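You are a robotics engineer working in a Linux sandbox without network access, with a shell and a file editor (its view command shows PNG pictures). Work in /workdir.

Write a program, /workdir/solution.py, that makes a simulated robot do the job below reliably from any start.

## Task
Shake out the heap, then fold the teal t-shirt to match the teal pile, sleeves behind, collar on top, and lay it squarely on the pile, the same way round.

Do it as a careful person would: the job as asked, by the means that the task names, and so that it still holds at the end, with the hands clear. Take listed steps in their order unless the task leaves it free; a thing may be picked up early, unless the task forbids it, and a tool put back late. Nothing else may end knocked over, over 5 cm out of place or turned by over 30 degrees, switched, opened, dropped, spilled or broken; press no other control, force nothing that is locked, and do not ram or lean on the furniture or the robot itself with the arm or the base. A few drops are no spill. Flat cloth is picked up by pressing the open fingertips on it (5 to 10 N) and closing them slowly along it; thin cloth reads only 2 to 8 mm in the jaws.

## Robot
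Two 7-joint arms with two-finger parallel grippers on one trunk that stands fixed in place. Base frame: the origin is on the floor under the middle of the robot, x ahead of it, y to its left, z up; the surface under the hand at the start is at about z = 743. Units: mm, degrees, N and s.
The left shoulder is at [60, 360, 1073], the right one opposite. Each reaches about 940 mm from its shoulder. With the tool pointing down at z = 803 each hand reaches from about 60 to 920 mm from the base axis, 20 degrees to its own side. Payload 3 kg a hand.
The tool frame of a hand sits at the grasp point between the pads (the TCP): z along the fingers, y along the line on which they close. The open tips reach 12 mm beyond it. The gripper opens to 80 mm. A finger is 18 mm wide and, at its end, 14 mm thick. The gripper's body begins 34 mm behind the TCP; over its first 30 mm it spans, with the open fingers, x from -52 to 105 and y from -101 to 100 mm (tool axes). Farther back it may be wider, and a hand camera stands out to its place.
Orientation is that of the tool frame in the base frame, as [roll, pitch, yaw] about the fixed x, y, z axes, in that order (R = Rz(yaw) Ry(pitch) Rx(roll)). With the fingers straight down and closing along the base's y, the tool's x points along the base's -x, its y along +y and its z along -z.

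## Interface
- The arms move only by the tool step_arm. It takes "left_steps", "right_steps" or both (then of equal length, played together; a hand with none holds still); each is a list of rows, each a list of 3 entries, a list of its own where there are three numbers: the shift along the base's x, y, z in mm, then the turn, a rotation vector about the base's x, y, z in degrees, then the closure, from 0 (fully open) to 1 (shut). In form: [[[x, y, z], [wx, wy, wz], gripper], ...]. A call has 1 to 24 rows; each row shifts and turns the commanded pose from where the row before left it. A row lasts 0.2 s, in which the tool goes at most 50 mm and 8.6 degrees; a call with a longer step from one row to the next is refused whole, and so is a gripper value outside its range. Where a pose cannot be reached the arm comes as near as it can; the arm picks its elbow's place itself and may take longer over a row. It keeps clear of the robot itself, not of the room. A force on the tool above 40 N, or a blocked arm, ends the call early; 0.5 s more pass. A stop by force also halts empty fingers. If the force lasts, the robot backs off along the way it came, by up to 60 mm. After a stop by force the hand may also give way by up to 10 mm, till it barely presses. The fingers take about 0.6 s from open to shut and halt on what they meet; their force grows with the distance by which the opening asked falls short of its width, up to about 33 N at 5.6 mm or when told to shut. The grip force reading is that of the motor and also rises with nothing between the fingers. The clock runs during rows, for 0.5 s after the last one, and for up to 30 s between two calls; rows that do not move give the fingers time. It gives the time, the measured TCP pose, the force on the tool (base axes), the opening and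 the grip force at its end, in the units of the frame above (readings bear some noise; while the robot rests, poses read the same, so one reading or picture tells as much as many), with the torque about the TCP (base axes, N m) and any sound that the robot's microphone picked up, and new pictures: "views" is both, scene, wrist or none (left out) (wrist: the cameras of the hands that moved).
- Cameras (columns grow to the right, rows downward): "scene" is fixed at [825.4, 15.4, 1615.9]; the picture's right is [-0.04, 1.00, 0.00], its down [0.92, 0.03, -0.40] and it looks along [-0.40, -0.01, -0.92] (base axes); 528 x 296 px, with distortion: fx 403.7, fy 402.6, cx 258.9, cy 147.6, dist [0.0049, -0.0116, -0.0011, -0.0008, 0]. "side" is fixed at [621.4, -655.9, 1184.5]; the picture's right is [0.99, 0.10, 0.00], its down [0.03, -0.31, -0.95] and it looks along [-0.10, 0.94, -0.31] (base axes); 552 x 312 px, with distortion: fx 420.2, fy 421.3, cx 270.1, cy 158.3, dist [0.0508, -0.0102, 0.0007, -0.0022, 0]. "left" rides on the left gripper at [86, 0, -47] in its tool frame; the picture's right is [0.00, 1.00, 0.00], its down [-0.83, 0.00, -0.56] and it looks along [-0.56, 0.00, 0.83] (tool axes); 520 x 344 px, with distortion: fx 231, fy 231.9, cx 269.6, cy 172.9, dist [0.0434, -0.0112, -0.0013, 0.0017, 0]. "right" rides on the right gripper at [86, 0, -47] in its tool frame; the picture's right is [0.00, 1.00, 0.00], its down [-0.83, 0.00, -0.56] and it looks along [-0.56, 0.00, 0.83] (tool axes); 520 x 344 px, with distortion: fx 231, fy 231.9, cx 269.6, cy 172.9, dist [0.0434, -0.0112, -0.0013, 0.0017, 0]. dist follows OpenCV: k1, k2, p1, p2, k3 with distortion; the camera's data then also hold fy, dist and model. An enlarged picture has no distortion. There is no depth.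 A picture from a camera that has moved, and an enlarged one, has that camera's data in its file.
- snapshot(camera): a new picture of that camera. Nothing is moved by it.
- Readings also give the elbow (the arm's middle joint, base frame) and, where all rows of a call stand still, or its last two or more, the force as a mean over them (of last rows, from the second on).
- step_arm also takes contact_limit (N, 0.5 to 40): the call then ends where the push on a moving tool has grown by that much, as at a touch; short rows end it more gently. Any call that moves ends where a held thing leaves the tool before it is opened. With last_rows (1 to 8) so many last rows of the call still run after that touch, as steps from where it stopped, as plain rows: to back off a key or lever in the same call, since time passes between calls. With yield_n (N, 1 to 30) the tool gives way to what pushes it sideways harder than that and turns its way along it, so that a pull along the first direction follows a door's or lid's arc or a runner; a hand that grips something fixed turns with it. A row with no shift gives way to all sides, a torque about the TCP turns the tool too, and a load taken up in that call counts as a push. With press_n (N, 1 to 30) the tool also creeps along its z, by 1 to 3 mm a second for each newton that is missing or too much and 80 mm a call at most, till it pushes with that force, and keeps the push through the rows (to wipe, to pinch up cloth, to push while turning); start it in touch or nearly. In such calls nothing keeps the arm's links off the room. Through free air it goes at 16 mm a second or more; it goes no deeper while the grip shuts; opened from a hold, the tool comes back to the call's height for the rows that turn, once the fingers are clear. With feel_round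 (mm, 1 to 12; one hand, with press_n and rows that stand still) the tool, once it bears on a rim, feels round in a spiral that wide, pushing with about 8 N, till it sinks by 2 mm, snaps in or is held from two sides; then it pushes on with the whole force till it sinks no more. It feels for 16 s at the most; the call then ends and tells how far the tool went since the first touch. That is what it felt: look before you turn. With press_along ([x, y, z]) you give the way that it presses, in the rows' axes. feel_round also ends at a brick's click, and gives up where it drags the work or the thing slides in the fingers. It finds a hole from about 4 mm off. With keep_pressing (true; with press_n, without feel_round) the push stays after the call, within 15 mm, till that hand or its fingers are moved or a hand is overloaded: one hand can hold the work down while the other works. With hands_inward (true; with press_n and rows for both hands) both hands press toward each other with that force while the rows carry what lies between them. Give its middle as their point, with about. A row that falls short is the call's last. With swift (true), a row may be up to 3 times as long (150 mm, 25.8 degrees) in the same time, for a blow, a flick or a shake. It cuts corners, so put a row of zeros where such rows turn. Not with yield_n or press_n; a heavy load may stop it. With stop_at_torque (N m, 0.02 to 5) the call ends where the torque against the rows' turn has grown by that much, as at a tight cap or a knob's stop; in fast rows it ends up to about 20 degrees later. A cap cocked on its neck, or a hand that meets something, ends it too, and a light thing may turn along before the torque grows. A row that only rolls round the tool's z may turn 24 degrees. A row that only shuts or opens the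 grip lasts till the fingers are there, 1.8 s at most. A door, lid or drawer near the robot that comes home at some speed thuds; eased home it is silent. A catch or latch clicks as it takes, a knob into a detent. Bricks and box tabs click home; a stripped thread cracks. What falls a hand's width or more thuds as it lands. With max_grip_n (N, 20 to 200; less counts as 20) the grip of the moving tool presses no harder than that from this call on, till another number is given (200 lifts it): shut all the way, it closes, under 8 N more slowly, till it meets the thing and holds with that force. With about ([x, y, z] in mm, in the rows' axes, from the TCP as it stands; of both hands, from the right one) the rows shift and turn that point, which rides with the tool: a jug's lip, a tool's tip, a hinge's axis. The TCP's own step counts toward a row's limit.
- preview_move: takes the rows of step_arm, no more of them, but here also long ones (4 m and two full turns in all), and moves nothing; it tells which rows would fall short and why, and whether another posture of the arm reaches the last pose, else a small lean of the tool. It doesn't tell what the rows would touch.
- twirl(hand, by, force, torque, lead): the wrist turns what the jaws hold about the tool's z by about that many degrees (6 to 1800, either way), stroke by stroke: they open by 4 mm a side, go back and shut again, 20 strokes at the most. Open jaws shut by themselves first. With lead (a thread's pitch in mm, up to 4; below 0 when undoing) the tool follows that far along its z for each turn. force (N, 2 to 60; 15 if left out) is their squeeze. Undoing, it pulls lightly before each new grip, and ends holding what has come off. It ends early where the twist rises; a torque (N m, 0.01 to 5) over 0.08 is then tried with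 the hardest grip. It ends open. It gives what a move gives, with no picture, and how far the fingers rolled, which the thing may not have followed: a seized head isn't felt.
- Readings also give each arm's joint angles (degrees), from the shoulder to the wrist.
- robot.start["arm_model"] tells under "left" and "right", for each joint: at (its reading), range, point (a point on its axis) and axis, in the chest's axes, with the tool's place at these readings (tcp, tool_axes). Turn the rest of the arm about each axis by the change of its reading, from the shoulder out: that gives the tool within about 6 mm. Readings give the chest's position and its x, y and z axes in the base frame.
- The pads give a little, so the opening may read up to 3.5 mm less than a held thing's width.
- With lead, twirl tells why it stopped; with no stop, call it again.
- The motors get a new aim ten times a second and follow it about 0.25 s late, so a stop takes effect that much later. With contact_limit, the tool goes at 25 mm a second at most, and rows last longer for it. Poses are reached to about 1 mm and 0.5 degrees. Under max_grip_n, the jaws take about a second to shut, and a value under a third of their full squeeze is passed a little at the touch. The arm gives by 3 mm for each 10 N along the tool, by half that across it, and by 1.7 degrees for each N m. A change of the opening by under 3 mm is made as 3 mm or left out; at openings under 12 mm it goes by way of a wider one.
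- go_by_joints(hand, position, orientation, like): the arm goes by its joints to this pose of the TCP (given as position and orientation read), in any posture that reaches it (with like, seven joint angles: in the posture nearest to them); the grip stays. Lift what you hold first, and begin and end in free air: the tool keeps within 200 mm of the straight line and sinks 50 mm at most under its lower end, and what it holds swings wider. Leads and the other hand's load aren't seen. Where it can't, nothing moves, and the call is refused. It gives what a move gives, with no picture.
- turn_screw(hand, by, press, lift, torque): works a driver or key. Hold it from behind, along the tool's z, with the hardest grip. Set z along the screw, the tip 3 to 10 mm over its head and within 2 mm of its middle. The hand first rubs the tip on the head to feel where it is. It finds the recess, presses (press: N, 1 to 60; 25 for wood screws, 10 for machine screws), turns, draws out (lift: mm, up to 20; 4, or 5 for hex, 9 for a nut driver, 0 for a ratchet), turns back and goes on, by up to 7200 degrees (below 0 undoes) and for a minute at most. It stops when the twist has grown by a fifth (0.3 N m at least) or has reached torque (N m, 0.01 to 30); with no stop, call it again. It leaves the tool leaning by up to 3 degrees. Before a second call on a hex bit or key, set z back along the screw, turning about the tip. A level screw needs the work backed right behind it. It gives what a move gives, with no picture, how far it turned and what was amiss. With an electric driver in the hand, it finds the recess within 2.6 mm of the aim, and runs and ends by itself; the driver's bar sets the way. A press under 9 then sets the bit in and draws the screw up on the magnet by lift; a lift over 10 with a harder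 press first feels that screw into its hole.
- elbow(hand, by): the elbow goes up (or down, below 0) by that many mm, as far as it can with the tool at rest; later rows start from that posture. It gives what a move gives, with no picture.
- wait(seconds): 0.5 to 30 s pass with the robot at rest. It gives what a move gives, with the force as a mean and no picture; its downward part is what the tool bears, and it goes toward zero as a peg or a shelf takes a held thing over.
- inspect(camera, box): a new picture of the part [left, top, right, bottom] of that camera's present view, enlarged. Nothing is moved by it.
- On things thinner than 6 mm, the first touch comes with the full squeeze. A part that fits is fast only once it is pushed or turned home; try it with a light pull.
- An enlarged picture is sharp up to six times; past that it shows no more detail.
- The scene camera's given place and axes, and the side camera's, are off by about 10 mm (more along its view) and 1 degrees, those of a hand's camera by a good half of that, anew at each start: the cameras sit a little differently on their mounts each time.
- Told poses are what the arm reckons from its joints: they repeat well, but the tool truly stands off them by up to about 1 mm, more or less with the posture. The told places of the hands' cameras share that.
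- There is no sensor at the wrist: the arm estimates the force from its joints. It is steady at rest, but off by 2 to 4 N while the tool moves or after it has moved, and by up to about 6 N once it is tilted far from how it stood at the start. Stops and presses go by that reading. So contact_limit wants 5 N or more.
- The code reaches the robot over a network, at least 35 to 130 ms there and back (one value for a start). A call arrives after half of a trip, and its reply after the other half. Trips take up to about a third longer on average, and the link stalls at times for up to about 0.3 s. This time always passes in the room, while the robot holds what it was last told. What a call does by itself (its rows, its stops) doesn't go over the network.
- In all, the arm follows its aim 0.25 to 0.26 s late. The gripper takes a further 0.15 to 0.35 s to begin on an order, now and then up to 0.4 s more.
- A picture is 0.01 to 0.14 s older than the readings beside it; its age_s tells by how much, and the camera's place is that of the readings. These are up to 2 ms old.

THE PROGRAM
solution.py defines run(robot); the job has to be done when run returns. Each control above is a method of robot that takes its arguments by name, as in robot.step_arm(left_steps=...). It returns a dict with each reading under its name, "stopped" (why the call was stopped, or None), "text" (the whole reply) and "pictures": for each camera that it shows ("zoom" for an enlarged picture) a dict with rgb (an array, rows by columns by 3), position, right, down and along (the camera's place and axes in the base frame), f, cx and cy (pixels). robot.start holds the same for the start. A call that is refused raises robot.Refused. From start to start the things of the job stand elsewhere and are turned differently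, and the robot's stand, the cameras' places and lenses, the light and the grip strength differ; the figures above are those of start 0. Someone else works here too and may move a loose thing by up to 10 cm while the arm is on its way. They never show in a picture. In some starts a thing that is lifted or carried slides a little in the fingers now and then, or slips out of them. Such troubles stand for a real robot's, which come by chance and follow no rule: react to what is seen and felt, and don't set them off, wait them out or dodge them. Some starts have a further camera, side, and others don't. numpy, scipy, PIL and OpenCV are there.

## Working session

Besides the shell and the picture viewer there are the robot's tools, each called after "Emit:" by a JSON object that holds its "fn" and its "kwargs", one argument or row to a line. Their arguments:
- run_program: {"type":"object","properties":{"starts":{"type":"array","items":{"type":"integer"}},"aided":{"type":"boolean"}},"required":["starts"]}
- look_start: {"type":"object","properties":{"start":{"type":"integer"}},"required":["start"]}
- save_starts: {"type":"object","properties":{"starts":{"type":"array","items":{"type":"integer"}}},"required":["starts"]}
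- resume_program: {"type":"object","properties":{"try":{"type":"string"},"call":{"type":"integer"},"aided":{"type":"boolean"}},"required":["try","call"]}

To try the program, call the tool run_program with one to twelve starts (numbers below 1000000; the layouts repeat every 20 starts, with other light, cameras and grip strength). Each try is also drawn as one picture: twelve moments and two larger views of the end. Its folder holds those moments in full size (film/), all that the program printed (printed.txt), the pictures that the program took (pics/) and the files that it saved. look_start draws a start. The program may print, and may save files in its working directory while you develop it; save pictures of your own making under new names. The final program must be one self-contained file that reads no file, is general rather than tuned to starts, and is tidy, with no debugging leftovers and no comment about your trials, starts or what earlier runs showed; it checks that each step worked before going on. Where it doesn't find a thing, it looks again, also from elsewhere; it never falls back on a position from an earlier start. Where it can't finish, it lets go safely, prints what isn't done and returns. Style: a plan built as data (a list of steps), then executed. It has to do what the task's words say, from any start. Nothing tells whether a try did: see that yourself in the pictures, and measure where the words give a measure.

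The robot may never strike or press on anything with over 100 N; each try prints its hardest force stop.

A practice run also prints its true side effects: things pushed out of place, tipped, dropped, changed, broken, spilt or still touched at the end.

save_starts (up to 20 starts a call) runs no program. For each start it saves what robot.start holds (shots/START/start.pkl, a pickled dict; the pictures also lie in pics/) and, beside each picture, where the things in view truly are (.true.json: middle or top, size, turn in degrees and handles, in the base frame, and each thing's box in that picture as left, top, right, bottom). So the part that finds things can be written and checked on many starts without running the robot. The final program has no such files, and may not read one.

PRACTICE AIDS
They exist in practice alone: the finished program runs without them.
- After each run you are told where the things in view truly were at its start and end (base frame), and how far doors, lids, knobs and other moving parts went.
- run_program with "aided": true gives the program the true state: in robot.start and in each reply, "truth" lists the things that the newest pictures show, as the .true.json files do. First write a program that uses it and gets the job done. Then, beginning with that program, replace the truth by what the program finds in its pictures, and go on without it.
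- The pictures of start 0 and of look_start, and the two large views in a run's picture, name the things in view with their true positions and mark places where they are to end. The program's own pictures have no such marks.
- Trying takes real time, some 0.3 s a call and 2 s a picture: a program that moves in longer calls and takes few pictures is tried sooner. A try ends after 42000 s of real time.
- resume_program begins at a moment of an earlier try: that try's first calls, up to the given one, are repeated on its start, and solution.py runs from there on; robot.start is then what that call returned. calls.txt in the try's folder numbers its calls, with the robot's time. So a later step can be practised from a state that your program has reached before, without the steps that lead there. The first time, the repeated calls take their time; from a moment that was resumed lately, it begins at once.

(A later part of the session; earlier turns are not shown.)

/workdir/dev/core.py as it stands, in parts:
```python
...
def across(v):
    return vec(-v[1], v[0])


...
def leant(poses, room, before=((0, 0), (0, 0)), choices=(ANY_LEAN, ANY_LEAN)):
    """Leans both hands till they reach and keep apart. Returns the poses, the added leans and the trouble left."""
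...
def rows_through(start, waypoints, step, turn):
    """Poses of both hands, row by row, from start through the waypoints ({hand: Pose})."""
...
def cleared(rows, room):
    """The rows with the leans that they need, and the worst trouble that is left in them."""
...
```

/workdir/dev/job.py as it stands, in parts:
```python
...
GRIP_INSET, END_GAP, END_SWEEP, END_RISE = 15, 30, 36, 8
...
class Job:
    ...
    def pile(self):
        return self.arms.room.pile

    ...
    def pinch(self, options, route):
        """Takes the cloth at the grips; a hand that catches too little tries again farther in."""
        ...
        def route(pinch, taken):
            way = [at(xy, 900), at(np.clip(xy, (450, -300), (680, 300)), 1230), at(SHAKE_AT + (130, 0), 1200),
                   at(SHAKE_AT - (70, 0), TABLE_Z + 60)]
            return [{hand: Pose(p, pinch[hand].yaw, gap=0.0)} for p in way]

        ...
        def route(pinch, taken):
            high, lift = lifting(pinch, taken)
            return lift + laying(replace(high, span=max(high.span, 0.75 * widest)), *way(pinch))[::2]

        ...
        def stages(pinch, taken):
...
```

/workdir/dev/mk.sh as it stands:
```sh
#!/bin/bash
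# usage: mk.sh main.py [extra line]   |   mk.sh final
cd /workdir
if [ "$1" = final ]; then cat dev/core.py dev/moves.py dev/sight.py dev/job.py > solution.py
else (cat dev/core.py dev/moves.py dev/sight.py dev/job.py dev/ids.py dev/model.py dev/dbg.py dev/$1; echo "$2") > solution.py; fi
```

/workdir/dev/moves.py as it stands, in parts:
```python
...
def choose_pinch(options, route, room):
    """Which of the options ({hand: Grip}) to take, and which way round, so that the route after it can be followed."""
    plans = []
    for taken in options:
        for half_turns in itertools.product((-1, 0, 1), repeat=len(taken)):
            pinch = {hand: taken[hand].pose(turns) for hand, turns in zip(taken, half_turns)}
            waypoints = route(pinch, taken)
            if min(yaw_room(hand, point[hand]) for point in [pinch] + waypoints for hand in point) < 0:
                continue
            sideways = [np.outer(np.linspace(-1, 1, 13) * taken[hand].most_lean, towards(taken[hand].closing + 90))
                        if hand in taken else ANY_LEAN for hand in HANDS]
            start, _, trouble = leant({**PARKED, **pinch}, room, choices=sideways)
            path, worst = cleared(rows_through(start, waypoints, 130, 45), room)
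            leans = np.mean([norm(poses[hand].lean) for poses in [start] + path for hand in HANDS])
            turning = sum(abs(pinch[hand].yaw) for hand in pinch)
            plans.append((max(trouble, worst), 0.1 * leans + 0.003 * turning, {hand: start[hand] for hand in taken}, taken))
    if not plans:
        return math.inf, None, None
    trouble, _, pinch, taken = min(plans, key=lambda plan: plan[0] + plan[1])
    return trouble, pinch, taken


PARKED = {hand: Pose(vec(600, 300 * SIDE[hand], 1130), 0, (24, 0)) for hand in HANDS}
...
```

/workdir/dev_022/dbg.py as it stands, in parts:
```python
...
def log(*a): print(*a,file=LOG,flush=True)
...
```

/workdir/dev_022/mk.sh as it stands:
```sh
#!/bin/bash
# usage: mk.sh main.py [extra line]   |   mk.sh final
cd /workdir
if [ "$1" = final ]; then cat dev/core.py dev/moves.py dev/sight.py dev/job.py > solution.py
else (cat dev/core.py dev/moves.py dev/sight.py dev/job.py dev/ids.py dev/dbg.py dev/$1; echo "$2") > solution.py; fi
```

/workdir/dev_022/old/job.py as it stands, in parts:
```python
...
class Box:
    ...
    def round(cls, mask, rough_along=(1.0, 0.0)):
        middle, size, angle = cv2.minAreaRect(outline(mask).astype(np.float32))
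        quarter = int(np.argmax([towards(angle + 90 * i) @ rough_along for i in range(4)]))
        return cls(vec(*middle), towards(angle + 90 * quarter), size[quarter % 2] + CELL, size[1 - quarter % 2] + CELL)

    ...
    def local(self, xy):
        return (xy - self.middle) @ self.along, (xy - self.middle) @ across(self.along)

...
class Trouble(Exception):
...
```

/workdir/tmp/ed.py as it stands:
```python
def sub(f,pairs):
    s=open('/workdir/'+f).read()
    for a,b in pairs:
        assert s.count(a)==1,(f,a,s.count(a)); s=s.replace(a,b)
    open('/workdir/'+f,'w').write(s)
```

```bash
cd /workdir; cat dev/job.py
```

```text
# ---------------------------------------------------------------- the job

SURVEY = [{"left": Pose(vec(590, 150, 1190), 0, (20, 0)), "right": Pose(vec(590, -290, 1190), 0, (20, 0))},
          {"left": Pose(vec(600, 300, 1060), -75, (0, -28)), "right": Pose(vec(600, -280, 1060), 75, (0, 28))},
          {"left": Pose(vec(520, 200, 1020), -20, (-15, 5)), "right": Pose(vec(520, -200, 1020), 20, (-15, -5))}]
LOOKS = [{"left": Pose(vec(570, 60, 1170), 0, (28, 0)), "right": Pose(vec(570, -240, 1170), 0, (28, 0))},
         {"left": Pose(vec(700, 60, 1120), 0, (16, 0)), "right": Pose(vec(700, -240, 1120), 0, (16, 0))}]
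SHAKE_AT, DRAW_FROM, DRAW_TO = vec(570, -70), vec(790, -100), vec(365, -100)
EMPTY, FIRM = 0.8, 1.95
FOLDED_LENGTH = 250
SIDE_SWEEP, HALF_SWEEP, HALF_LEAN = 30, 35, 25
GRIP_INSET, END_GAP, END_SWEEP, END_RISE = 15, 30, 36, 8


def strip_width(ahead):
    """The width to fold to; the hem's end is narrower, so that it stays hidden."""
    return float(np.interp(ahead, [0, 330], [172, 186]))


class Job:
    def __init__(self, robot):
        self.robot, self.arms = robot, Arms(robot)
        self.mounts = {hand: np.zeros(6) for hand in HANDS}
        self.sight = self.spine = self.bare_pile = None
        self.held_at, self.shakes = [], 0

    @property
    def pile(self):
        return self.arms.room.pile

    # -------- looking

    def views_from(self, *places):
        views = []
        for poses in places:
            self.arms.go(poses, step=100, swift=True)
            for hand in HANDS if poses is LOOKS[0] else ():
                self.arms.untwist(hand, 20)
            views += [View(self.robot.snapshot(camera=hand)["pictures"][hand], hand, self.mounts[hand]) for hand in poses]
        return views

    def follow_pile(self, views, least_shift):
        """Takes the pile's place anew from these views, if they show it whole and by itself."""
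        old, new = self.pile, find_pile(views)
        if (new and least_shift <= norm(new.origin - old.origin) < 160 and new.along @ old.along > 0.7
                and max(abs(new.length - old.length), abs(new.width - old.width)) < 22):
            self.arms.room = replace(self.arms.room, pile=new)

    def look(self):
        views = self.views_from(*LOOKS)
        self.follow_pile(views, 20)
        self.sight = Sight.of(views, self.pile) or Sight.of(self.views_from(*SURVEY[1:]), self.pile)

    def look_at_pile(self):
        x, y = self.pile.origin
        above = Pose(vec(x + 45, min(y, self.arms.room.wall - 125), 1040), 0, (28, 0))
        return self.views_from({"left": above, "right": PARKED["right"]})[:1]

    # -------- handling cloth

    def nip(self, poses):
        """Presses the open fingertips on the cloth and closes them along it."""
        arms = self.arms
        arms.go({hand: pose.moved(0, 0, 20) for hand, pose in poses.items()}, poses, exact=True)
        if any(norm((arms.pose[hand].p - poses[hand].p) * (1, 1, 0.4)) > 12 for hand in poses):
            raise Trouble("the hands did not get to the cloth")
        arms.pose.update({hand: replace(arms.pose[hand], gap=arms.opening(hand)) for hand in poses})
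        for _ in range(5):
            arms.go(*[{hand: arms.pose[hand] for hand in poses}] * 5, exact=True, press_n=7)
            if min(arms.force(hand)[2] for hand in poses) > 4.5:
                break
        shut = {hand: replace(arms.pose[hand], gap=0.0) for hand in poses}
        for _ in range(2):
            if not arms.go({hand: pose.moved(1.2, 0, 0) for hand, pose in shut.items()}, shut, exact=True, max_grip_n=20):
                break
        for _ in range(5):
            before = {hand: arms.opening(hand) for hand in poses}
            arms.wait(0.5)
            if all(arms.reply[hand + "_gripper_force"] > 12 or before[hand] - arms.opening(hand) < 0.2 for hand in poses):
                break

    def pinch(self, options, route):
        """Takes the cloth at the grips; a hand that catches too little tries again farther in."""
        arms = self.arms
        trouble, poses, taken = choose_pinch(options, route, arms.room)
        if trouble > 40:
            raise OutOfReach("the hands cannot get there")
        arms.go({**PARKED, **{hand: replace(pose, p=at(pose.p, 960)) for hand, pose in poses.items()}}, step=100, swift=True)
        for hand in poses:
            arms.untwist(hand, 30)
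        for enough in (FIRM, FIRM, EMPTY):
            self.nip(poses)
            poses = {hand: pose.moved(*(-6 * towards(taken[hand].out)), 0) for hand, pose in poses.items()
                     if arms.opening(hand) < enough}
            if not poses:
                return {hand: arms.pose[hand] for hand in taken}, taken
            arms.go({hand: replace(arms.pose[hand].moved(0, 0, 8), gap=pose.gap) for hand, pose in poses.items()},
                    {hand: pose.moved(0, 0, 50) for hand, pose in poses.items()}, exact=True)
        raise Trouble("the fingers catch no cloth")

    def carry(self, waypoints, step):
        stopped = self.arms.go(*waypoints, step=step, swift=True, max_grip_n=200)
        if stopped or any(self.arms.opening(hand) < EMPTY for hand in waypoints[-1]):
            raise Trouble(stopped or "the cloth slipped out")

    def let_go(self, gap=32.0, sweep=(0.0, 0.0, 0.0)):
        """Opens the jaws, brushes the pinched pleat over by the sweep, and lifts the hands."""
        arms = self.arms
        free = {hand: replace(pose, gap=gap) for hand, pose in arms.pose.items() if pose.gap < 1}
        if free:
            self.held_at = [pose.p[:2] for pose in free.values()]
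            swept = {hand: pose.moved(*sweep) for hand, pose in free.items()}
            arms.go(free, swept, {hand: pose.moved(0, 0, 35) for hand, pose in swept.items()}, exact=True, max_grip_n=20)
        low = {hand: replace(pose, p=at(pose.p, 920)) for hand, pose in arms.pose.items() if pose.p[2] < 900}
        if low:
            arms.go(low, step=70, swift=True)

    def set_down(self):
        """Lays down on the mat whatever the hands still hold aloft, and lets go."""
        arms = self.arms
        if any(pose.gap < 1 and arms.opening(hand) > EMPTY and pose.p[2] > 860 for hand, pose in arms.pose.items()):
            hold = Hold.of(arms.pose)
            high = hold.to(DRAW_FROM, 1185, line=90.0, span=min(hold.span, 300))
            arms.go(hold.to(hold.middle, 1185).poses(), *hold.to(hold.middle, 1185).way_to(high),
                    *laying(high, DRAW_FROM, DRAW_TO), step=110, swift=True)
        self.let_go()
        self.held_at = []

    def fetch(self):
        """Brings the shirt back onto the mat with one hand, from the pile or from where two hands don't reach it."""
        xy, thick = (self.sight.innermost(), 45) if self.sight else (self.pile.origin, PILE_Z - TABLE_Z + 30)
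        hand = "left" if xy[1] > -60 else "right"

        def route(pinch, taken):
            way = [at(xy, 900), at(np.clip(xy, (450, -300), (680, 300)), 1230), at(SHAKE_AT + (130, 0), 1200),
                   at(SHAKE_AT - (70, 0), TABLE_Z + 60)]
            return [{hand: Pose(p, pinch[hand].yaw, gap=0.0)} for p in way]

        bearing = heading(xy - shoulder(hand)[:2])
        self.carry(route(*self.pinch([{hand: Grip(xy, bearing, bearing + 90, 50, thick)}], route)), 90)
        self.let_go()
        self.look()

    def stretch(self, hold, widest):
        """Widens the hold till the cloth is taut."""
        arms = self.arms
        while hold.span < widest - 5:
            wider = replace(hold, span=min(hold.span + 120, widest)).poses()
            stopped = arms.go({hand: replace(arms.pose[hand], p=wider[hand].p) for hand in HANDS},
                              step=10, exact=True, contact_limit=6)
            span, hold = hold.span, replace(hold, span=Hold.of(arms.pose).span)
            if min(arms.opening(hand) for hand in HANDS) < EMPTY:
                raise Trouble("the cloth slipped out")
            if stopped or hold.span < span + 3 or (arms.force("right") - arms.force("left"))[:2] @ towards(hold.line) > 7:
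                break
        return replace(hold, span=hold.span - 10)

    def spread(self, grips, hanging, way, widest):
        """Lifts the shirt by two grips, stretches and shakes it, and lays it down along a way."""
        def lifting(pinch, taken):
            low = Hold.of(pinch)
            low = low.to(low.middle, TABLE_Z + 90)
            high = hanging(low, taken).to(SHAKE_AT, 1200)
            return high, [low.poses()] + low.way_to(high)

        def route(pinch, taken):
            high, lift = lifting(pinch, taken)
            return lift + laying(replace(high, span=max(high.span, 0.75 * widest)), *way(pinch))[::2]

        pinch, taken = self.pinch([dict(zip(HANDS, pair)) for pair in (grips, grips[::-1])], route)
        high, lift = lifting(pinch, taken)
        self.carry(lift, 110)
        high = self.stretch(high, widest)
        up, down = high.to(SHAKE_AT, 1250).poses(), high.to(SHAKE_AT, 1150).poses()
        lay = laying(high, *way(pinch))
        self.carry([up, down, down, up, up, down, down, up], 110)
        self.carry(lay[:1], 90)
        self.carry(lay[1:], 149)
        self.let_go()

    def spread_any(self, choices, *how):
        for grips in choices:
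            try:
                self.spread(grips, *how)
                return self.look()
            except OutOfReach:
                continue
        self.fetch()

    def fold(self, moves, left_first, sweep, lean=0.0):
        """Carries two grips over to their targets."""
        grips, targets = (dict(zip(HANDS, part)) for part in zip(*sorted(moves, key=lambda move: -move[0].xy @ left_first)))
        onward = -towards(grips["left"].out)
        pinch, _ = self.pinch([grips], lambda pinch, taken: folding(pinch, targets, lean * onward))
        self.carry(folding(pinch, targets, lean * onward), 60)
        self.let_go(32, at(sweep * onward, 0))
        self.look()

    # -------- the steps

    def survey(self):
        views = self.views_from(*SURVEY)
        self.mounts = fit_mounts(views)
        pile = find_pile(views) or find_pile(self.views_from(*LOOKS, PARKED))
        if not pile:
            raise Trouble("the pile is not in view")
        self.arms.room = Room(pile, find_wall(views, pile))
        near = self.look_at_pile()
        self.follow_pile(near, 0)
        self.arms.room = Room(self.pile, find_wall(views + near, self.pile))
        self.sight = Sight.of(views, self.pile)
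        if not self.sight:
            self.look()

    def shake_out(self):
        def hanging(low, taken):
            return replace(tips_outward(low, taken), line=90.0, span=low.span + 30)

        self.shakes += 1
        pairs = self.sight.open_pairs() + self.sight.tip_pairs(self.held_at, self.shakes % 3 > 0) if self.sight else []
        choices = [[Grip(tip.xy - 22 * tip.out, heading(tip.out), heading(tip.out) + 90, 42) for tip in pair] for pair in pairs]
        self.spread_any(choices, hanging, lambda pinch: (DRAW_FROM, DRAW_TO), 600)

    def lay_flat(self):
        """Lifts the shirt by its hem and lays it on its front, across the table."""
        hem = self.sight.hem()
        out = heading(-hem.along)
        front = out + 180 * self.sight.face_up(hem)
        pile_edge = self.pile.extent_in_y()[0] - 4

        def hanging(low, taken):
            return replace(low, line=0.0, span=low.span - 10)

        def way(pinch):
            facing = towards(front - Hold.of(pinch).line)[1]
            end = vec(495, np.clip(pile_edge - 425, -280, -262) if facing < 0 else min(pile_edge - 65, 105))
            return end - (0, 430 * np.sign(facing)), end, 1150, 1.35, 6

        choices = [[Grip(self.sight.corner(hem, side, 18, 12), out - 20 * side, out, 36) for side in (1, -1)],
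                   [Grip(self.sight.corner(hem, side, 15, 18), out - 45 * side, out + 90, 32) for side in (1, -1)]]
        self.spread_any(choices, hanging, way, 320)

    def fold_side(self, side):
        sight, spine = self.sight, self.spine
        sleeve, out = sight.sleeve(spine, side), heading(side * across(spine.along))
        grips = [Grip(sight.corner(spine, side, 22, 18), out, out, 30), Grip(sleeve.xy - 20 * sleeve.out, out, out, 30)]
        targets = []
        for grip, height, allowance in zip(grips, (24, 30), (0, 11)):
            ahead, aside = spine.local(grip.xy)
            crease = strip_width(ahead) / 2 + allowance + (4 if side == 1 else 0)
            targets.append(at(spine.point(ahead, 2 * side * crease - aside), TABLE_Z + height))
        self.fold(zip(grips, targets), vec(0, 1), SIDE_SWEEP)

    def fold_in_half(self):
        sight, spine = self.sight, self.spine
        out = heading(-spine.along)
        grips = [Grip(sight.corner(spine, side, 18, 9), out, out, 40, 10) for side in (1, -1)]
        aheads, asides = spine.local(np.array([grip.xy for grip in grips]))
        collar = max(sight.end(spine, 1, 0, 70), (sight.end(spine, 1, 75) + sight.end(spine, 1, -75)) / 2 + 12)
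        middle = (sight.flank(spine, 1, 280, 60) - sight.flank(spine, -1, 280, 60)) / 2
        targets = [at(spine.point(2 * (collar - FOLDED_LENGTH) - ahead, middle + aside), TABLE_Z + 40)
                   for ahead, aside in zip(aheads, asides - asides.mean())]
        self.fold(zip(grips, targets), vec(-1, 0), HALF_SWEEP, HALF_LEAN)

    def bundle(self):
        return Box.round(opened(self.sight.mask, 20), self.spine.along)

    def lay_on_pile(self):
        """Hangs the folded shirt from its fold, turns its chest away and lays it on the pile from the far end."""
        self.bare_pile = self.look_at_pile()
        self.follow_pile(self.bare_pile, 0)
        sight, bundle, pile, room = self.sight, self.bundle(), self.pile, self.arms.room
        fold = Frame(bundle.point(sight.end(bundle, -1, 0, 40), 0), bundle.along)
        length = sight.end(fold, 1, 0, 70)
        flanks = {hand: sight.flank(fold, -SIDE[hand], 35, 15) for hand in HANDS}
        centre, aside = (flanks["left"] - flanks["right"]) / 2, min(sum(flanks.values()) / 2 - GRIP_INSET, 76)
        cramped = np.clip(max(pile.point(ahead, aside)[1] for ahead in (LEAD, -LEAD)) + 118 - room.wall, 0, 45)
        asides = {"left": aside - 0.35 * cramped, "right": 0.15 * cramped - aside}
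        splay, middle = (12 - 0.55 * cramped, 22 + 0.2 * cramped), sum(asides.values()) / 2
        edges = np.array([sight.end(fold, -1, -centre - asides[hand]) for hand in HANDS])
        edges = np.clip(edges.mean(), edges - 4, edges + 4)
        out = heading(-bundle.along)
        grips = {hand: Grip(fold.point(edge + 14, -centre - asides[hand]), out, out, 46, 14,
                            tuple(-SIDE[hand] * lean * across(bundle.along)), 6)
                 for hand, edge, lean in zip(HANDS, edges, splay)}

        def stages(pinch, taken):
            low = replace(Hold.of(pinch), splay=splay)
            start, top = low.middle, PILE_Z + length + 25
            lift = [low.to(start[:2] + ahead * bundle.along + (outward, 0), z)
                    for ahead, outward, z in ((10, 0, start[2] + 45), (50, 20, start[2] + 175), (50, 90, top - 10))]
            turned = low.to(vec(610, start[1]), top, line=wrap(low.line + heading(pile.along) - out, 90))
            lay = landing(turned, room, length, middle - 0.15 * cramped, middle - 0.25 * cramped)
            return [hold.poses() for hold in lift] + lift[-1].way_to(turned), lay

        lift, lay = stages(*self.pinch([grips], lambda pinch, taken: sum(stages(pinch, taken), [])))
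        self.carry(lift, 55)
        self.land(lay)

    def land(self, lay):
        self.carry(lay[:1], 55)
        self.arms.untwist("left", 10, -14)
        self.carry(lay[:1] * 3, 55)
        self.carry(lay[1:], 70)
        self.let_go(END_GAP, at(-END_SWEEP * self.pile.along, END_RISE))
        self.sight = None

    # -------- the checks

    def all_found(self):
        return bool(self.pile and self.sight)

    def hem_shows(self):
        return bool(self.sight and self.sight.hem())

    def lies_flat(self):
        sight = self.sight
        hem = sight and sight.hem()
        if not hem or len(sight.flower) > 20 or abs(hem.along[1]) < 0.9:
            return False
        self.spine = sight.spine(hem)
        collar, shoulders = (np.array([sight.end(self.spine, 1, aside * side, window) for side in (1, -1)])
                             for aside, window in ((50, 16), (97, 8)))
        return (sight.spread(self.spine, 1) and sight.spread(self.spine, -1) and 385 < collar.mean() < 445
                and np.ptp(collar) < 12 and min(collar - shoulders) > 11)

    def side_folded(self, side):
        return all(abs(self.sight.flank(self.spine, side, ahead, 20) - strip_width(ahead) / 2) < (19 if ahead < 240 else 26)
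                   for ahead in range(30, 360, 40))

    def one_side_in(self):
        return bool(self.sight) and self.side_folded(1) and self.sight.spread(self.spine, -1)

    def both_sides_in(self):
        return bool(self.sight) and self.side_folded(1) and self.side_folded(-1)

    def half_folded(self):
        return bool(self.sight) and 204 < self.bundle().length < 250 and 165 < self.bundle().width < 212

    def on_pile(self):
        return True


@dataclass(frozen=True)
class Step:
    name: str
    act: callable
    check: callable
    tries: int = 2


PLAN = [Step("find the pile and the heap", Job.survey, Job.all_found, 3),
        Step("shake out the heap", Job.shake_out, Job.hem_shows, 10),
        Step("lay the shirt flat on its front", Job.lay_flat, Job.lies_flat, 3),
        Step("fold the first side in", lambda job: job.fold_side(1), Job.one_side_in),
        Step("fold the second side in", lambda job: job.fold_side(-1), Job.both_sides_in),
        Step("fold the hem up to the collar", Job.fold_in_half, Job.half_folded),
        Step("turn the shirt over onto the pile", Job.lay_on_pile, Job.on_pile)]
START_OVER, MOST_ATTEMPTS = 1, 48


def attempt(job, step):
    """Carries out one step and tells whether it worked. The hands are free afterwards."""
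    try:
        step.act(job)
        return step.check(job)
    except (Trouble, job.robot.Refused) as trouble:
        print("%s: %s" % (step.name, trouble))
        job.set_down()
        if job.pile:
            job.look()
        return False


def next_index(job, index, failures):
    """After a failure: the same step again while its start still holds, else a fresh start; None to give up."""
    if index <= START_OVER:
        return index if failures < PLAN[index].tries else None
    if failures < PLAN[index].tries and PLAN[index - 1].check(job):
        return index
    return START_OVER + (index > START_OVER + 1 and PLAN[START_OVER].check(job))


def run(robot):
    job, index, failures = Job(robot), 0, 0
    try:
        for _ in range(MOST_ATTEMPTS):
            if attempt(job, PLAN[index]):
                index, failures = index + 1, 0
                if index == len(PLAN):
                    return
            else:
                following = next_index(job, index, failures + 1)
                if following is None:
                    break
                index, failures = following, (failures + 1) * (following == index)
    except (Trouble, robot.Refused) as trouble:
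        print(trouble)
    print("Not done: " + "; ".join(step.name for step in PLAN[index:]))
```

```bash
cd /workdir; cat dev/d2.py dev/dbg.py; cat tmp/mm.sh tmp/m2.py; cat dev/mock.py; cat tmp/ed.py
```

```text
VARS=[(0,0,0),(30,40,0),(30,30,25),(0,0,25)]
NLOOK=[0]; STEP=['']; CYCLE=[0]; LIMIT=4200; DRY=False
import sys
def keep(name,views,extra=None):
    NLOOK[0]+=1
    t=LAST[0].get('truth')
    pickle.dump(([vars(v) for v in views],t),open('L%02d_%s.pkl'%(NLOOK[0],name),'wb'))
    log('LOOK',NLOOK[0],name,next((q for q in t or [] if q['name']=='teal t-shirt'),None))
    return views
_look=Job.look
def look(job):
    _look(job)
    if job.sight: keep(STEP[0].replace('end','back'),job.sight.views)
    else: log('NO SIGHT')
Job.look=look
def more(job,views):
    if DRY: return views
    v=views[0]; px=v.project(np.array([at(job.pile.point(a,b),790) for a in(150,-150) for b in(135,-135)]))
    box=np.clip(np.r_[px.min(0),px.max(0)],0,[519,343,519,343]).round().astype(int).tolist()
    z=job.robot.inspect(camera='left',box=box)['pictures']['zoom']; z=View(z,'left',job.mounts['left'])
    x,y=job.pile.origin
    return views+[z]+job.views_from(*[{'left':Pose(vec(x+45+dx,min(y+dy,job.arms.room.wall-125),1040),0,(28,0))} for dx,dy in((30,-90),(-70,90))])
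_lap=Job.look_at_pile
Job.look_at_pile=lambda job:keep('pile',more(job,_lap(job)) if STEP[0]=='end' else _lap(job))[:1]
_choose=choose_pinch
def choose_pinch(options,route,room):
    r=_choose(options,route,room); log('trouble',round(r[0],1),[(g.xy.round().tolist(),round(g.closing)) for g in (r[2] or options[0]).values()],[(round(p.yaw),np.round(p.lean).tolist()) for p in (r[1] or {}).values()]); return r
_attempt=attempt
def attempt(job,step):
    global SIDE_SWEEP,HALF_SWEEP,HALF_LEAN
    i=PLAN.index(step); STEP[0]=['survey','op','flat','side1','side2','half','end'][i]
    if time.time()-T0>LIMIT+(1200 if i>2 else 0): raise Late()
    SIDE_SWEEP,HALF_SWEEP,HALF_LEAN=VARS[ME[0]%len(VARS)]
    if i==6: log('VAR',SIDE_SWEEP,HALF_SWEEP,HALF_LEAN)
    ok=_attempt(job,step); log('STEP',STEP[0],ok,'%.0f'%(time.time()-T0))
    if i==0 and job.sight: keep('survey',job.sight.views); log('ROOM',job.arms.room)
    return ok
_set=Job.set_down
def set_down(job):
    log('TROUBLE',sys.exc_info()[1]); _set(job)
Job.set_down=set_down
_fetch=Job.fetch
def fetch(job):
    log('FETCH'); _fetch(job)
Job.fetch=fetch
_carry=Job.carry
def carry(job,way,step):
    _carry(job,way,step)
    if STEP[0]=='end':
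        if len(way)>3: log('      FAR',[np.round(p.lean).tolist() for p in way[3].values()],np.round(job.pile.local(way[3]['right'].p[:2])).tolist())
        log('      POSE',[(round(p.yaw),np.round(p.lean).tolist(),np.round(job.pile.local(p.p[:2])).tolist()) for p in job.arms.pose.values()])
        if not DRY and 'side' in job.robot.start['pictures']: job.robot.snapshot(camera='side')
Job.carry=carry
def end_check(job):
    vs=more(job,_lap(job)); t=LAST[0].get('truth'); x,y=job.pile.origin
    if not DRY:
        job.arms.go({'left':PARKED['left'].moved(-100,0,0)},step=100,swift=True)
        vs+=job.views_from({'right':Pose(vec(x,y-190,880),90,(0,-28))}); job.arms.go(PARKED,step=100,swift=True)
    LAST[0]=dict(LAST[0],truth=t); keep('end',vs)
    return True
PLAN[-1]=replace(PLAN[-1],check=end_check)
ME=[0]
class FakeSight(Sight):
    def __init__(s,frame,poly,hem=True,up=False):
        m=np.zeros(GRID.shape[:2],np.uint8); pts=[frame.point(a,b) for a,b in poly]
        cv2.fillPoly(m,[cell_of(np.array(pts))[:,::-1].round().astype(np.int32)],1)
        s.mask=s.shape=m>0; s.cells=GRID[s.mask]; s.frame=frame; s.up=up; s.tips=tips_of(s.mask); s.views=[]
    def hem(s): return s.frame
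    def face_up(s,h): return s.up
_run=run
def run(robot):
    me=layout(robot); ME[0]=(ORDER+[me]).index(me); log(me)
    try: _run(Spy(robot,LIMIT+1500))
    except Late: log('late')
    except Exception: log(traceback.format_exc()); print('error')
ORDER=[18,14,19,15,0,2,9,13,17,12,5,3]
import time, pickle, traceback
T0=time.time()
LOG=open('log.txt','w')
def log(*a): print(*a,file=LOG,flush=True)
def layout(robot):
    p=robot.start['left_position']; return min(IDS,key=lambda s:abs(IDS[s][0]-p[0])+abs(IDS[s][1]-p[1]))
class Late(BaseException): pass
VIEWS='both'; CPU=[0]; NCALL=[0]; LAST=[None]
def shirt_truth(reply):
    return next((t for t in reply.get('truth') or [] if t['name']=='teal t-shirt'),None)
def note(reply,tag):
    st=(reply['stopped'] or '')[:160]
    f=lambda h:'%s %s F%s o%.1f/%.0f E%s'%(h[0],[round(v) if i<2 else v for i,v in enumerate(reply[h+'_position'])],reply[h+'_force'],reply[h+'_opening'],reply[h+'_gripper_force'],[round(v) for v in reply.get(h+'_elbow')])
    log('[%d %5.0fs %6.1f] %s | %s | %s %s'%(NCALL[0],time.time()-T0,reply['time_s'],tag,f('left'),f('right'),st))
    log('      J',[[round(v) for v in reply[h+'_joint angles']] for h in ('left','right')])
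    t=shirt_truth(reply); x=[l for l in reply['text'].split('\n') if 'short' in l or 'sound' in l or 'could' in l]
    if x: log('      X',x)
    if t: log('      T',[[int(v) for v in c] for c in t['own_corners']+[t['neck']]],'open',t['lies_open'],'top',t['top_z'])
class Spy:
    def __init__(s,robot,limit): s.r=robot; s.start=robot.start; s.Refused=robot.Refused; s.limit=limit
    def __getattr__(s,name):
        fn=getattr(s.r,name)
        def call(**kw):
            if time.time()-T0>s.limit: raise Late()
            if name=='step_arm': VIEWS and kw.setdefault('views',VIEWS)
            NCALL[0]+=1
            cpu=time.process_time()-CPU[0]; r=fn(**kw); LAST[0]=r; CPU[0]=time.process_time()
            if name in('step_arm','wait','go_by_joints','elbow'):
                who=[f.name for f in traceback.extract_stack()[:-1] if f.name not in('go','play2','carry','play','send','run','call','main','<module>','_run_code','_run_module_as_main','run_path','_run_module_code')][-2:]
                n=len(kw.get('left_steps') or kw.get('right_steps') or [])
                note(r,'/'.join(who)+' n%d c%.1f '%(n,cpu)+' '.join(k for k in kw if k not in('left_steps','right_steps','views','position','orientation')))
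            return r
        return call
python3 tmp/m2.py $1 ev 2>&1 | sed 's/ *FAR/FAR/' | python3 -c "
import sys,re
for l in sys.stdin:
    p=l.strip().split(' | '); print(*p[0].split('[')[0].split(),'pinch',p[0][p[0].rfind('[(',0,p[0].rfind('),(')):],p[-2] if len(p)>1 else '',p[-1])"
"""kinematic dry run of all stages for all piles"""
import sys,os,time; sys.path.insert(0,'/workdir/dev'); os.chdir('/workdir/tmp')
from mock import *
import importlib.util
sp=importlib.util.spec_from_file_location('sol','/workdir/solution.py'); m=importlib.util.module_from_spec(sp); sys.modules['sol']=m; sp.loader.exec_module(m); G=vars(m); globals().update(G)
P={0:(617,334,25),1:(609,280,-5),2:(647,292,24),3:(591,284,-9),4:(643,288,0),5:(659,283,-3),6:(620,288,-13),7:(635,302,14),8:(618,276,21),9:(655,375,-6),10:(633,301,4),11:(634,294,-5),12:(597,290,-26),13:(613,334,-20),14:(637,336,-22),15:(645,332,15),16:(597,308,-13),17:(620,356,-11),18:(590,361,4),19:(605,318,23)}
G['DRY']=True; out=[]
G['log']=lambda *a:out.append(' '.join(map(str,a)))
if len(sys.argv)>3: exec(sys.argv[3],G)
sym=lambda half:half+[(a,-b) for a,b in half[::-1]]
flat=sym([(0,157),(250,155),(240,190),(330,225),(400,97),(420,54)])
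for s in map(int,sys.argv[1].split(',')):
  for sg in (1,-1):
    r=Mock(1,G,lambda i,h:(None,None)); job=Job(r); x,y,h=P[s]; job.arms.room=Room(Box(vec(x,y)-6*towards(h),towards(h),219,184),570 if s in(0,9,13,17) else 520)
    job.arms.untwist=lambda *a:None; job.arms.force=lambda h:vec(0,0,7); job.look=lambda:job.arms.go(LOOKS[0],step=100,swift=True); job.look_at_pile=lambda:[]; job.follow_pile=lambda *a:None
    e=job.pile.extent_in_y()[0]-4; Hy=np.clip(e-425,-280,-262) if sg>0 else min(e-65,105)
    job.spine=Frame(vec(500,Hy-15*sg),towards(90*sg)); out.clear(); job.look()
    try:
        if 'f' in sys.argv[2]:
            job.sight=FakeSight(job.spine,flat); job.fold_side(1); job.fold_side(-1)
        if 'h' in sys.argv[2]:
            job.sight=FakeSight(job.spine,sym([(-10,82),(400,92),(420,54)])); job.fold_in_half()
        if 'e' in sys.argv[2]:
            G['STEP'][0]='end'; job.sight=FakeSight(job.spine,sym([(180,90),(400,92),(420,54)])); job.lay_on_pile(); G['STEP'][0]=''
        if 'g' in sys.argv[2]:
            job.sight=None; job.fetch()
    except Trouble as t: out.append('TROUBLE %s'%t)
    import re
    print(s,sg,' | '.join(re.sub(r'\.0\b|trouble |POSE| ','',o.strip()) if 'v' in sys.argv[2] else o.split()[1] for o in out if o.startswith(('trouble','TROUBLE')) or 'v' in sys.argv[2] and ('POSE' in o or 'FAR' in o)))
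"""Kinematic stand-in without cloth: checks rows, reach and clearances."""
import pickle,numpy as np,sys,runpy
from scipy.spatial.transform import Rotation as Rot
class Refused(Exception): pass
class Mock:
    Refused=Refused
    def __init__(s,start,G,pics):
        s.start=pickle.load(open(f'/workdir/shots/{start}/start.pkl','rb')); s.G=G; s.pics=pics; s.n=0
        s.r={k:v for k,v in s.start.items() if k!='pictures'}
        s.start['truth']=pics(0,'left')[1]
    def step_arm(s,**kw):
        G=s.G; r=s.r=dict(s.r); n=len(kw.get('left_steps') or kw.get('right_steps')); assert 1<=n<=24
        k=3 if kw.get('swift') else 1; worst=[1e9,0,1e9]
        for i in range(n):
            for h in ('left','right'):
                if h+'_steps' not in kw: continue
                d,w,g=kw[h+'_steps'][i]; assert np.linalg.norm(d)<=50*k and np.linalg.norm(w)<=8.6*k and 0<=g<=1
                r[h+'_position']=(np.array(r[h+'_position'])+d).round(2).tolist()
                r[h+'_orientation']=(Rot.from_rotvec(w,degrees=True)*Rot.from_euler('xyz',r[h+'_orientation'],degrees=True)).as_euler('xyz',degrees=True).tolist()
                r[h+'_opening']=max(80*(1-g),3)
        r['time_s']+=0.2*n+0.65; r['stopped']=None
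        return r
    def snapshot(s,camera):
        p,t=s.pics(s.n//2,camera); s.n+=1
        return dict(s.r,pictures={camera:p},truth=t)
    def go_by_joints(s,**kw): return s.r
    def elbow(s,**kw): return s.r
    def preview_move(s,**kw): return 0
    def inspect(s,**kw): return s.r
    def wait(s,seconds): s.r=dict(s.r,time_s=s.r['time_s']+seconds); return s.r
def sub(f,pairs):
    s=open('/workdir/'+f).read()
    for a,b in pairs:
        assert s.count(a)==1,(f,a,s.count(a)); s=s.replace(a,b)
    open('/workdir/'+f,'w').write(s)
```

```bash
cd /workdir; python3 - <<'E'
import sys; sys.path.insert(0,'tmp')
from ed import sub
sub('dev/job.py',[("splay, middle = (12 - 0.55 * cramped, 22 + 0.2 * cramped), sum","splay, middle = (12 - KL * cramped, 22 + KR * cramped), sum"),
("GRIP_INSET, END_GAP","KL, KR = 0.55, 0.2\nGRIP_INSET, END_GAP")])
sub('dev/d2.py',[("        if len(way)>3: log('      FAR'","        if len(way)>8: log('      FAR'")])
E
bash dev/mk.sh d2.py
cat > tmp/mm2.py <<'E'
import sys,os,re; sys.argv=[sys.argv[0]]+sys.argv[1:]
src=open('/workdir/tmp/m2.py').read()
src=src.replace("sym=lambda","""_cp=G['_choose']
def _ch(options,route,room):
    r=_cp(options,route,room)
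    if r[1]:
        st,_,t0=leant({**PARKED,**r[1]},room,choices=[np.zeros((1,2))]*2)
        way=route(r[1],r[2]); path,w=cleared(rows_through(st,way,60,20),room)
        loc=lambda p:np.round(room.pile.local(p.p[:2])).astype(int).tolist()
        lean=lambda p:np.round([np.dot(p.lean,room.pile.along),np.dot(p.lean,across(room.pile.along))]).astype(int).tolist()
        far=max(path,key=lambda q:room.pile.local(q['right'].p[:2])[0]-abs(q['right'].p[2]-980)*0.1)
        INFO.append('pinch %.0f path %.0f yaw %s lean %s | far %s %s | end %s %s'%(t0,w,[round(p.yaw) for p in r[1].values()],[np.round(p.lean).astype(int).tolist() for p in r[1].values()],[lean(p) for p in far.values()],[loc(p) for p in far.values()],[lean(p) for p in path[-1].values()],[loc(p) for p in path[-1].values()]))
    raise Trouble('x')
INFO=[]
G['_choose']=_ch
sym=lambda""",1)
src=src[:src.index("    import re")]+"    print(s,sg,INFO[-1].replace(', ',','))\n"
exec(src)
E
for k in 0.55 0.27 0; do echo KL $k; python3 tmp/mm2.py 18,14,15,19 e "KL=$k"; done
```

```text
KL 0.55
18 1 pinch 0 path 0 yaw [-180,0] lean [[-4,0],[-26,0]] | far [[-1,-18],[-17,-45]] [[88,51],[88,-81]] | end [[8,-11],[8,-31]] [[-93,56],[-93,-76]]
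18 -1 pinch 53 path 0 yaw [0,180] lean [[4,0],[31,0]] | far [[-1,-18],[-17,-45]] [[88,51],[88,-81]] | end [[8,-11],[8,-31]] [[-93,56],[-93,-76]]
14 1 pinch 0 path 0 yaw [-180,0] lean [[-4,0],[-26,0]] | far [[0,-10],[0,-30]] [[138,-333],[138,-465]] | end [[13,-22],[18,-31]] [[-93,56],[-93,-76]]
14 -1 pinch 52 path 0 yaw [0,180] lean [[4,0],[31,0]] | far [[4,15],[36,-13]] [[71,-437],[203,-429]] | end [[13,-22],[18,-31]] [[-93,56],[-93,-76]]
15 1 pinch 0 path 13 yaw [-180,0] lean [[4,0],[-24,0]] | far [[-4,-17],[-43,-32]] [[84,59],[84,-81]] | end [[8,-4],[0,-27]] [[-92,64],[-92,-76]]
15 -1 pinch 27 path 13 yaw [0,180] lean [[-4,0],[26,0]] | far [[-4,-17],[-43,-32]] [[84,59],[84,-81]] | end [[8,-4],[0,-27]] [[-92,64],[-92,-76]]
19 1 pinch 0 path 0 yaw [-180,0] lean [[8,0],[-22,0]] | far [[-6,-13],[-39,-35]] [[88,64],[88,-79]] | end [[7,-1],[0,-26]] [[-93,67],[-93,-76]]
19 -1 pinch 15 path 0 yaw [0,180] lean [[-8,0],[27,0]] | far [[-6,-13],[-39,-35]] [[88,64],[88,-79]] | end [[7,-1],[0,-26]] [[-93,67],[-93,-76]]
KL 0.27
18 1 pinch 0 path 0 yaw [-180,0] lean [[7,0],[-24,0]] | far [[-10,-22],[-17,-45]] [[88,51],[88,-81]] | end [[7,-15],[15,-39]] [[-93,56],[-93,-76]]
18 -1 pinch 24 path 0 yaw [0,180] lean [[-7,0],[26,0]] | far [[-10,-22],[-17,-45]] [[88,51],[88,-81]] | end [[7,-15],[15,-39]] [[-93,56],[-93,-76]]
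14 1 pinch 0 path 2 yaw [-180,0] lean [[7,0],[-24,0]] | far [[0,1],[0,-30]] [[138,-333],[138,-465]] | end [[16,-18],[18,-31]] [[-93,56],[-93,-76]]
14 -1 pinch 23 path 2 yaw [0,180] lean [[-7,0],[26,0]] | far [[-7,15],[33,-6]] [[71,-437],[203,-429]] | end [[16,-18],[18,-31]] [[-93,56],[-93,-76]]
15 1 pinch 0 path 13 yaw [-180,0] lean [[11,0],[-21,0]] | far [[-4,-10],[-43,-32]] [[84,59],[84,-81]] | end [[8,3],[0,-27]] [[-92,64],[-92,-76]]
15 -1 pinch 7 path 13 yaw [0,180] lean [[-11,0],[27,0]] | far [[-4,-10],[-43,-32]] [[84,59],[84,-81]] | end [[8,3],[0,-27]] [[-92,64],[-92,-76]]
19 1 pinch 0 path 0 yaw [-180,0] lean [[13,0],[-20,0]] | far [[-6,-8],[-39,-35]] [[88,64],[88,-79]] | end [[7,4],[0,-26]] [[-93,67],[-93,-76]]
19 -1 pinch 1 path 0 yaw [0,180] lean [[-13,0],[27,0]] | far [[-6,-8],[-39,-35]] [[88,64],[88,-79]] | end [[7,4],[0,-26]] [[-93,67],[-93,-76]]
KL 0
18 1 pinch 0 path 1 yaw [-180,0] lean [[18,0],[-24,0]] | far [[-2,-20],[-17,-45]] [[88,51],[88,-81]] | end [[6,-12],[8,-31]] [[-93,56],[-93,-76]]
18 -1 pinch 0 path 1 yaw [0,180] lean [[-18,0],[26,0]] | far [[-2,-20],[-17,-45]] [[88,51],[88,-81]] | end [[6,-12],[8,-31]] [[-93,56],[-93,-76]]
14 1 pinch 0 path 4 yaw [-180,0] lean [[18,0],[-24,0]] | far [[0,12],[0,-30]] [[138,-333],[138,-465]] | end [[12,-18],[18,-31]] [[-93,56],[-93,-76]]
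14 -1 pinch 0 path 4 yaw [0,180] lean [[-18,0],[26,0]] | far [[-15,7],[36,-13]] [[71,-437],[203,-429]] | end [[12,-18],[18,-31]] [[-93,56],[-93,-76]]
15 1 pinch 0 path 13 yaw [-180,0] lean [[18,0],[-21,0]] | far [[-6,-11],[-43,-32]] [[84,59],[84,-81]] | end [[8,10],[0,-27]] [[-92,64],[-92,-76]]
15 -1 pinch 0 path 13 yaw [0,180] lean [[-17,0],[26,0]] | far [[-6,-11],[-43,-32]] [[84,59],[84,-81]] | end [[8,10],[0,-27]] [[-92,64],[-92,-76]]
19 1 pinch 0 path 0 yaw [-180,0] lean [[18,0],[-20,0]] | far [[-9,-10],[-39,-35]] [[88,64],[88,-79]] | end [[10,16],[0,-26]] [[-93,67],[-93,-76]]
19 -1 pinch 0 path 0 yaw [0,180] lean [[-17,0],[26,0]] | far [[-9,-10],[-39,-35]] [[88,64],[88,-79]] | end [[10,16],[0,-26]] [[-93,67],[-93,-76]]
```

```bash
cd /workdir; python3 - <<'E'
import sys; sys.path.insert(0,'tmp')
from ed import sub
sub('dev/job.py',[("splay, middle = (12 - KL * cramped, 22 + KR * cramped), sum","splay, middle = (12 - 0.55 * cramped, 22 + 0.2 * cramped), sum"),
("KL, KR = 0.55, 0.2\n",""),
("        lift, lay = stages(*self.pinch([grips], lambda","        options = [dict(grips, left=replace(grips[\"left\"], most_lean=most)) for most in (6, 14, 22, 30)]\n        lift, lay = stages(*self.pinch(options, lambda")])
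sub('dev/moves.py',[("""            turning = sum(abs(pinch[hand].yaw) for hand in pinch)
            plans.append((max(trouble, worst), 0.1 * leans + 0.003 * turning, {hand: start[hand] for hand in taken}, taken))""",
"""            effort = 0.1 * leans + sum(0.003 * abs(pinch[hand].yaw) + 0.3 * taken[hand].most_lean for hand in taken)
            plans.append((max(trouble, worst), effort, {hand: start[hand] for hand in taken}, taken))""")])
E
bash dev/mk.sh d2.py; time python3 tmp/mm2.py 18,14,15,19,0,9,13,17 e
```

```text
18 1 pinch 0 path 0 yaw [-180,0] lean [[-4,0],[-26,0]] | far [[-1,-18],[-17,-45]] [[88,51],[88,-81]] | end [[8,-11],[8,-31]] [[-93,56],[-93,-76]]
18 -1 pinch 0 path 0 yaw [0,180] lean [[-20,0],[26,0]] | far [[-1,-18],[-17,-45]] [[88,51],[88,-81]] | end [[8,-11],[8,-31]] [[-93,56],[-93,-76]]
14 1 pinch 0 path 0 yaw [-180,0] lean [[-4,0],[-26,0]] | far [[0,-10],[0,-30]] [[138,-333],[138,-465]] | end [[13,-22],[18,-31]] [[-93,56],[-93,-76]]
14 -1 pinch 0 path 0 yaw [0,180] lean [[-20,0],[26,0]] | far [[4,15],[36,-13]] [[71,-437],[203,-429]] | end [[13,-22],[18,-31]] [[-93,56],[-93,-76]]
15 1 pinch 0 path 13 yaw [-180,0] lean [[4,0],[-24,0]] | far [[-4,-17],[-43,-32]] [[84,59],[84,-81]] | end [[8,-4],[0,-27]] [[-92,64],[-92,-76]]
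15 -1 pinch 4 path 13 yaw [0,180] lean [[-12,0],[27,0]] | far [[-4,-17],[-43,-32]] [[84,59],[84,-81]] | end [[8,-4],[0,-27]] [[-92,64],[-92,-76]]
19 1 pinch 0 path 0 yaw [-180,0] lean [[8,0],[-22,0]] | far [[-6,-13],[-39,-35]] [[88,64],[88,-79]] | end [[7,-1],[0,-26]] [[-93,67],[-93,-76]]
19 -1 pinch 0 path 0 yaw [0,180] lean [[-16,0],[26,0]] | far [[-6,-13],[-39,-35]] [[88,64],[88,-79]] | end [[7,-1],[0,-26]] [[-93,67],[-93,-76]]
0 1 pinch 0 path 9 yaw [-180,0] lean [[18,0],[-16,0]] | far [[0,12],[-50,-16]] [[80,73],[80,-79]] | end [[11,16],[0,-22]] [[-92,76],[-92,-76]]
0 -1 pinch 0 path 9 yaw [0,180] lean [[-15,0],[26,0]] | far [[0,12],[-50,-16]] [[80,73],[80,-79]] | end [[11,16],[0,-22]] [[-92,76],[-92,-76]]
9 1 pinch 0 path 15 yaw [-180,0] lean [[13,0],[-19,0]] | far [[0,7],[-30,-43]] [[88,70],[88,-78]] | end [[2,-9],[9,-31]] [[-93,72],[-93,-76]]
9 -1 pinch 0 path 15 yaw [0,180] lean [[-13,0],[26,0]] | far [[0,7],[-30,-43]] [[88,70],[88,-78]] | end [[2,-9],[9,-31]] [[-93,72],[-93,-76]]
13 1 pinch 0 path 0 yaw [-180,0] lean [[18,0],[-16,0]] | far [[0,12],[0,-22]] [[146,-317],[146,-469]] | end [[3,4],[8,-19]] [[-93,76],[-93,-76]]
13 -1 pinch 0 path 0 yaw [0,180] lean [[-15,0],[26,0]] | far [[-17,15],[25,-7]] [[65,-431],[217,-426]] | end [[3,4],[8,-19]] [[-93,76],[-93,-76]]
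17 1 pinch 0 path 0 yaw [0,0] lean [[18,0],[-16,0]] | far [[0,12],[-14,-33]] [[88,75],[88,-77]] | end [[9,6],[9,-28]] [[-93,76],[-93,-76]]
17 -1 pinch 0 path 0 yaw [0,180] lean [[-15,0],[26,0]] | far [[-15,17],[23,-10]] [[-6,-459],[145,-475]] | end [[3,-4],[8,-20]] [[-93,76],[-93,-76]]
real	1m22.377s
user	0m45.026s
sys	0m12.562s
```

```bash
cd /workdir; bash dev/mk.sh d2.py "DRY=True"; timeout 500 python3 tmp/m.py 2 2>&1 | tail -8 | cut -c1-200; bash dev/mk.sh d2.py; python3 -m pyflakes solution.py 2>&1 | head
```

```text
Not done: shake out the heap; lay the shirt flat on its front; fold the first side in; fold the second side in; fold the hem up to the collar; turn the shirt over onto the pile
2 321.75000000000017 28.801266193389893
[]
python3.13: No module named pyflakes
```

```bash
cd /workdir; cat tmp/m.py; grep -h '^STEP\|^TROUBLE\|^FETCH\|^VAR\|^late\|Error' tmp/log.txt | head -30
```

```text
import sys,os,time; sys.path.insert(0,'/workdir/dev'); os.chdir('/workdir/tmp')
from mock import *
import importlib.util
for s in map(int,sys.argv[1:]):
    sp=importlib.util.spec_from_file_location('sol','/workdir/solution.py'); m=importlib.util.module_from_spec(sp); sys.modules['sol']=m; sp.loader.exec_module(m); G=vars(m)
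    def pics(i,h):
        p,hh,mm,t=pickle.load(open(f'/workdir/runs/004_start{s}/s{min(i,2)}_{h}.pkl','rb')) if i<4 or not os.path.exists(f'/workdir/runs/004_start{s}/a_{h}.pkl') else pickle.load(open(f'/workdir/runs/004_start{s}/a_{h}.pkl','rb'))
        return p,t
    t=time.time(); r=Mock(s,G,pics); G['run'](r); print(s,r.r['time_s'],time.time()-t)
    L=open('log.txt').read()
    if 'Traceback' in L: print(L[-900:])
    print([l for l in L.split('\n') if 'TROUBLE' in l])
STEP survey True 7
STEP op False 9
STEP op False 11
STEP op False 12
STEP op False 14
STEP op False 16
STEP op False 18
STEP op False 20
STEP op False 22
STEP op False 26
STEP op False 29
```

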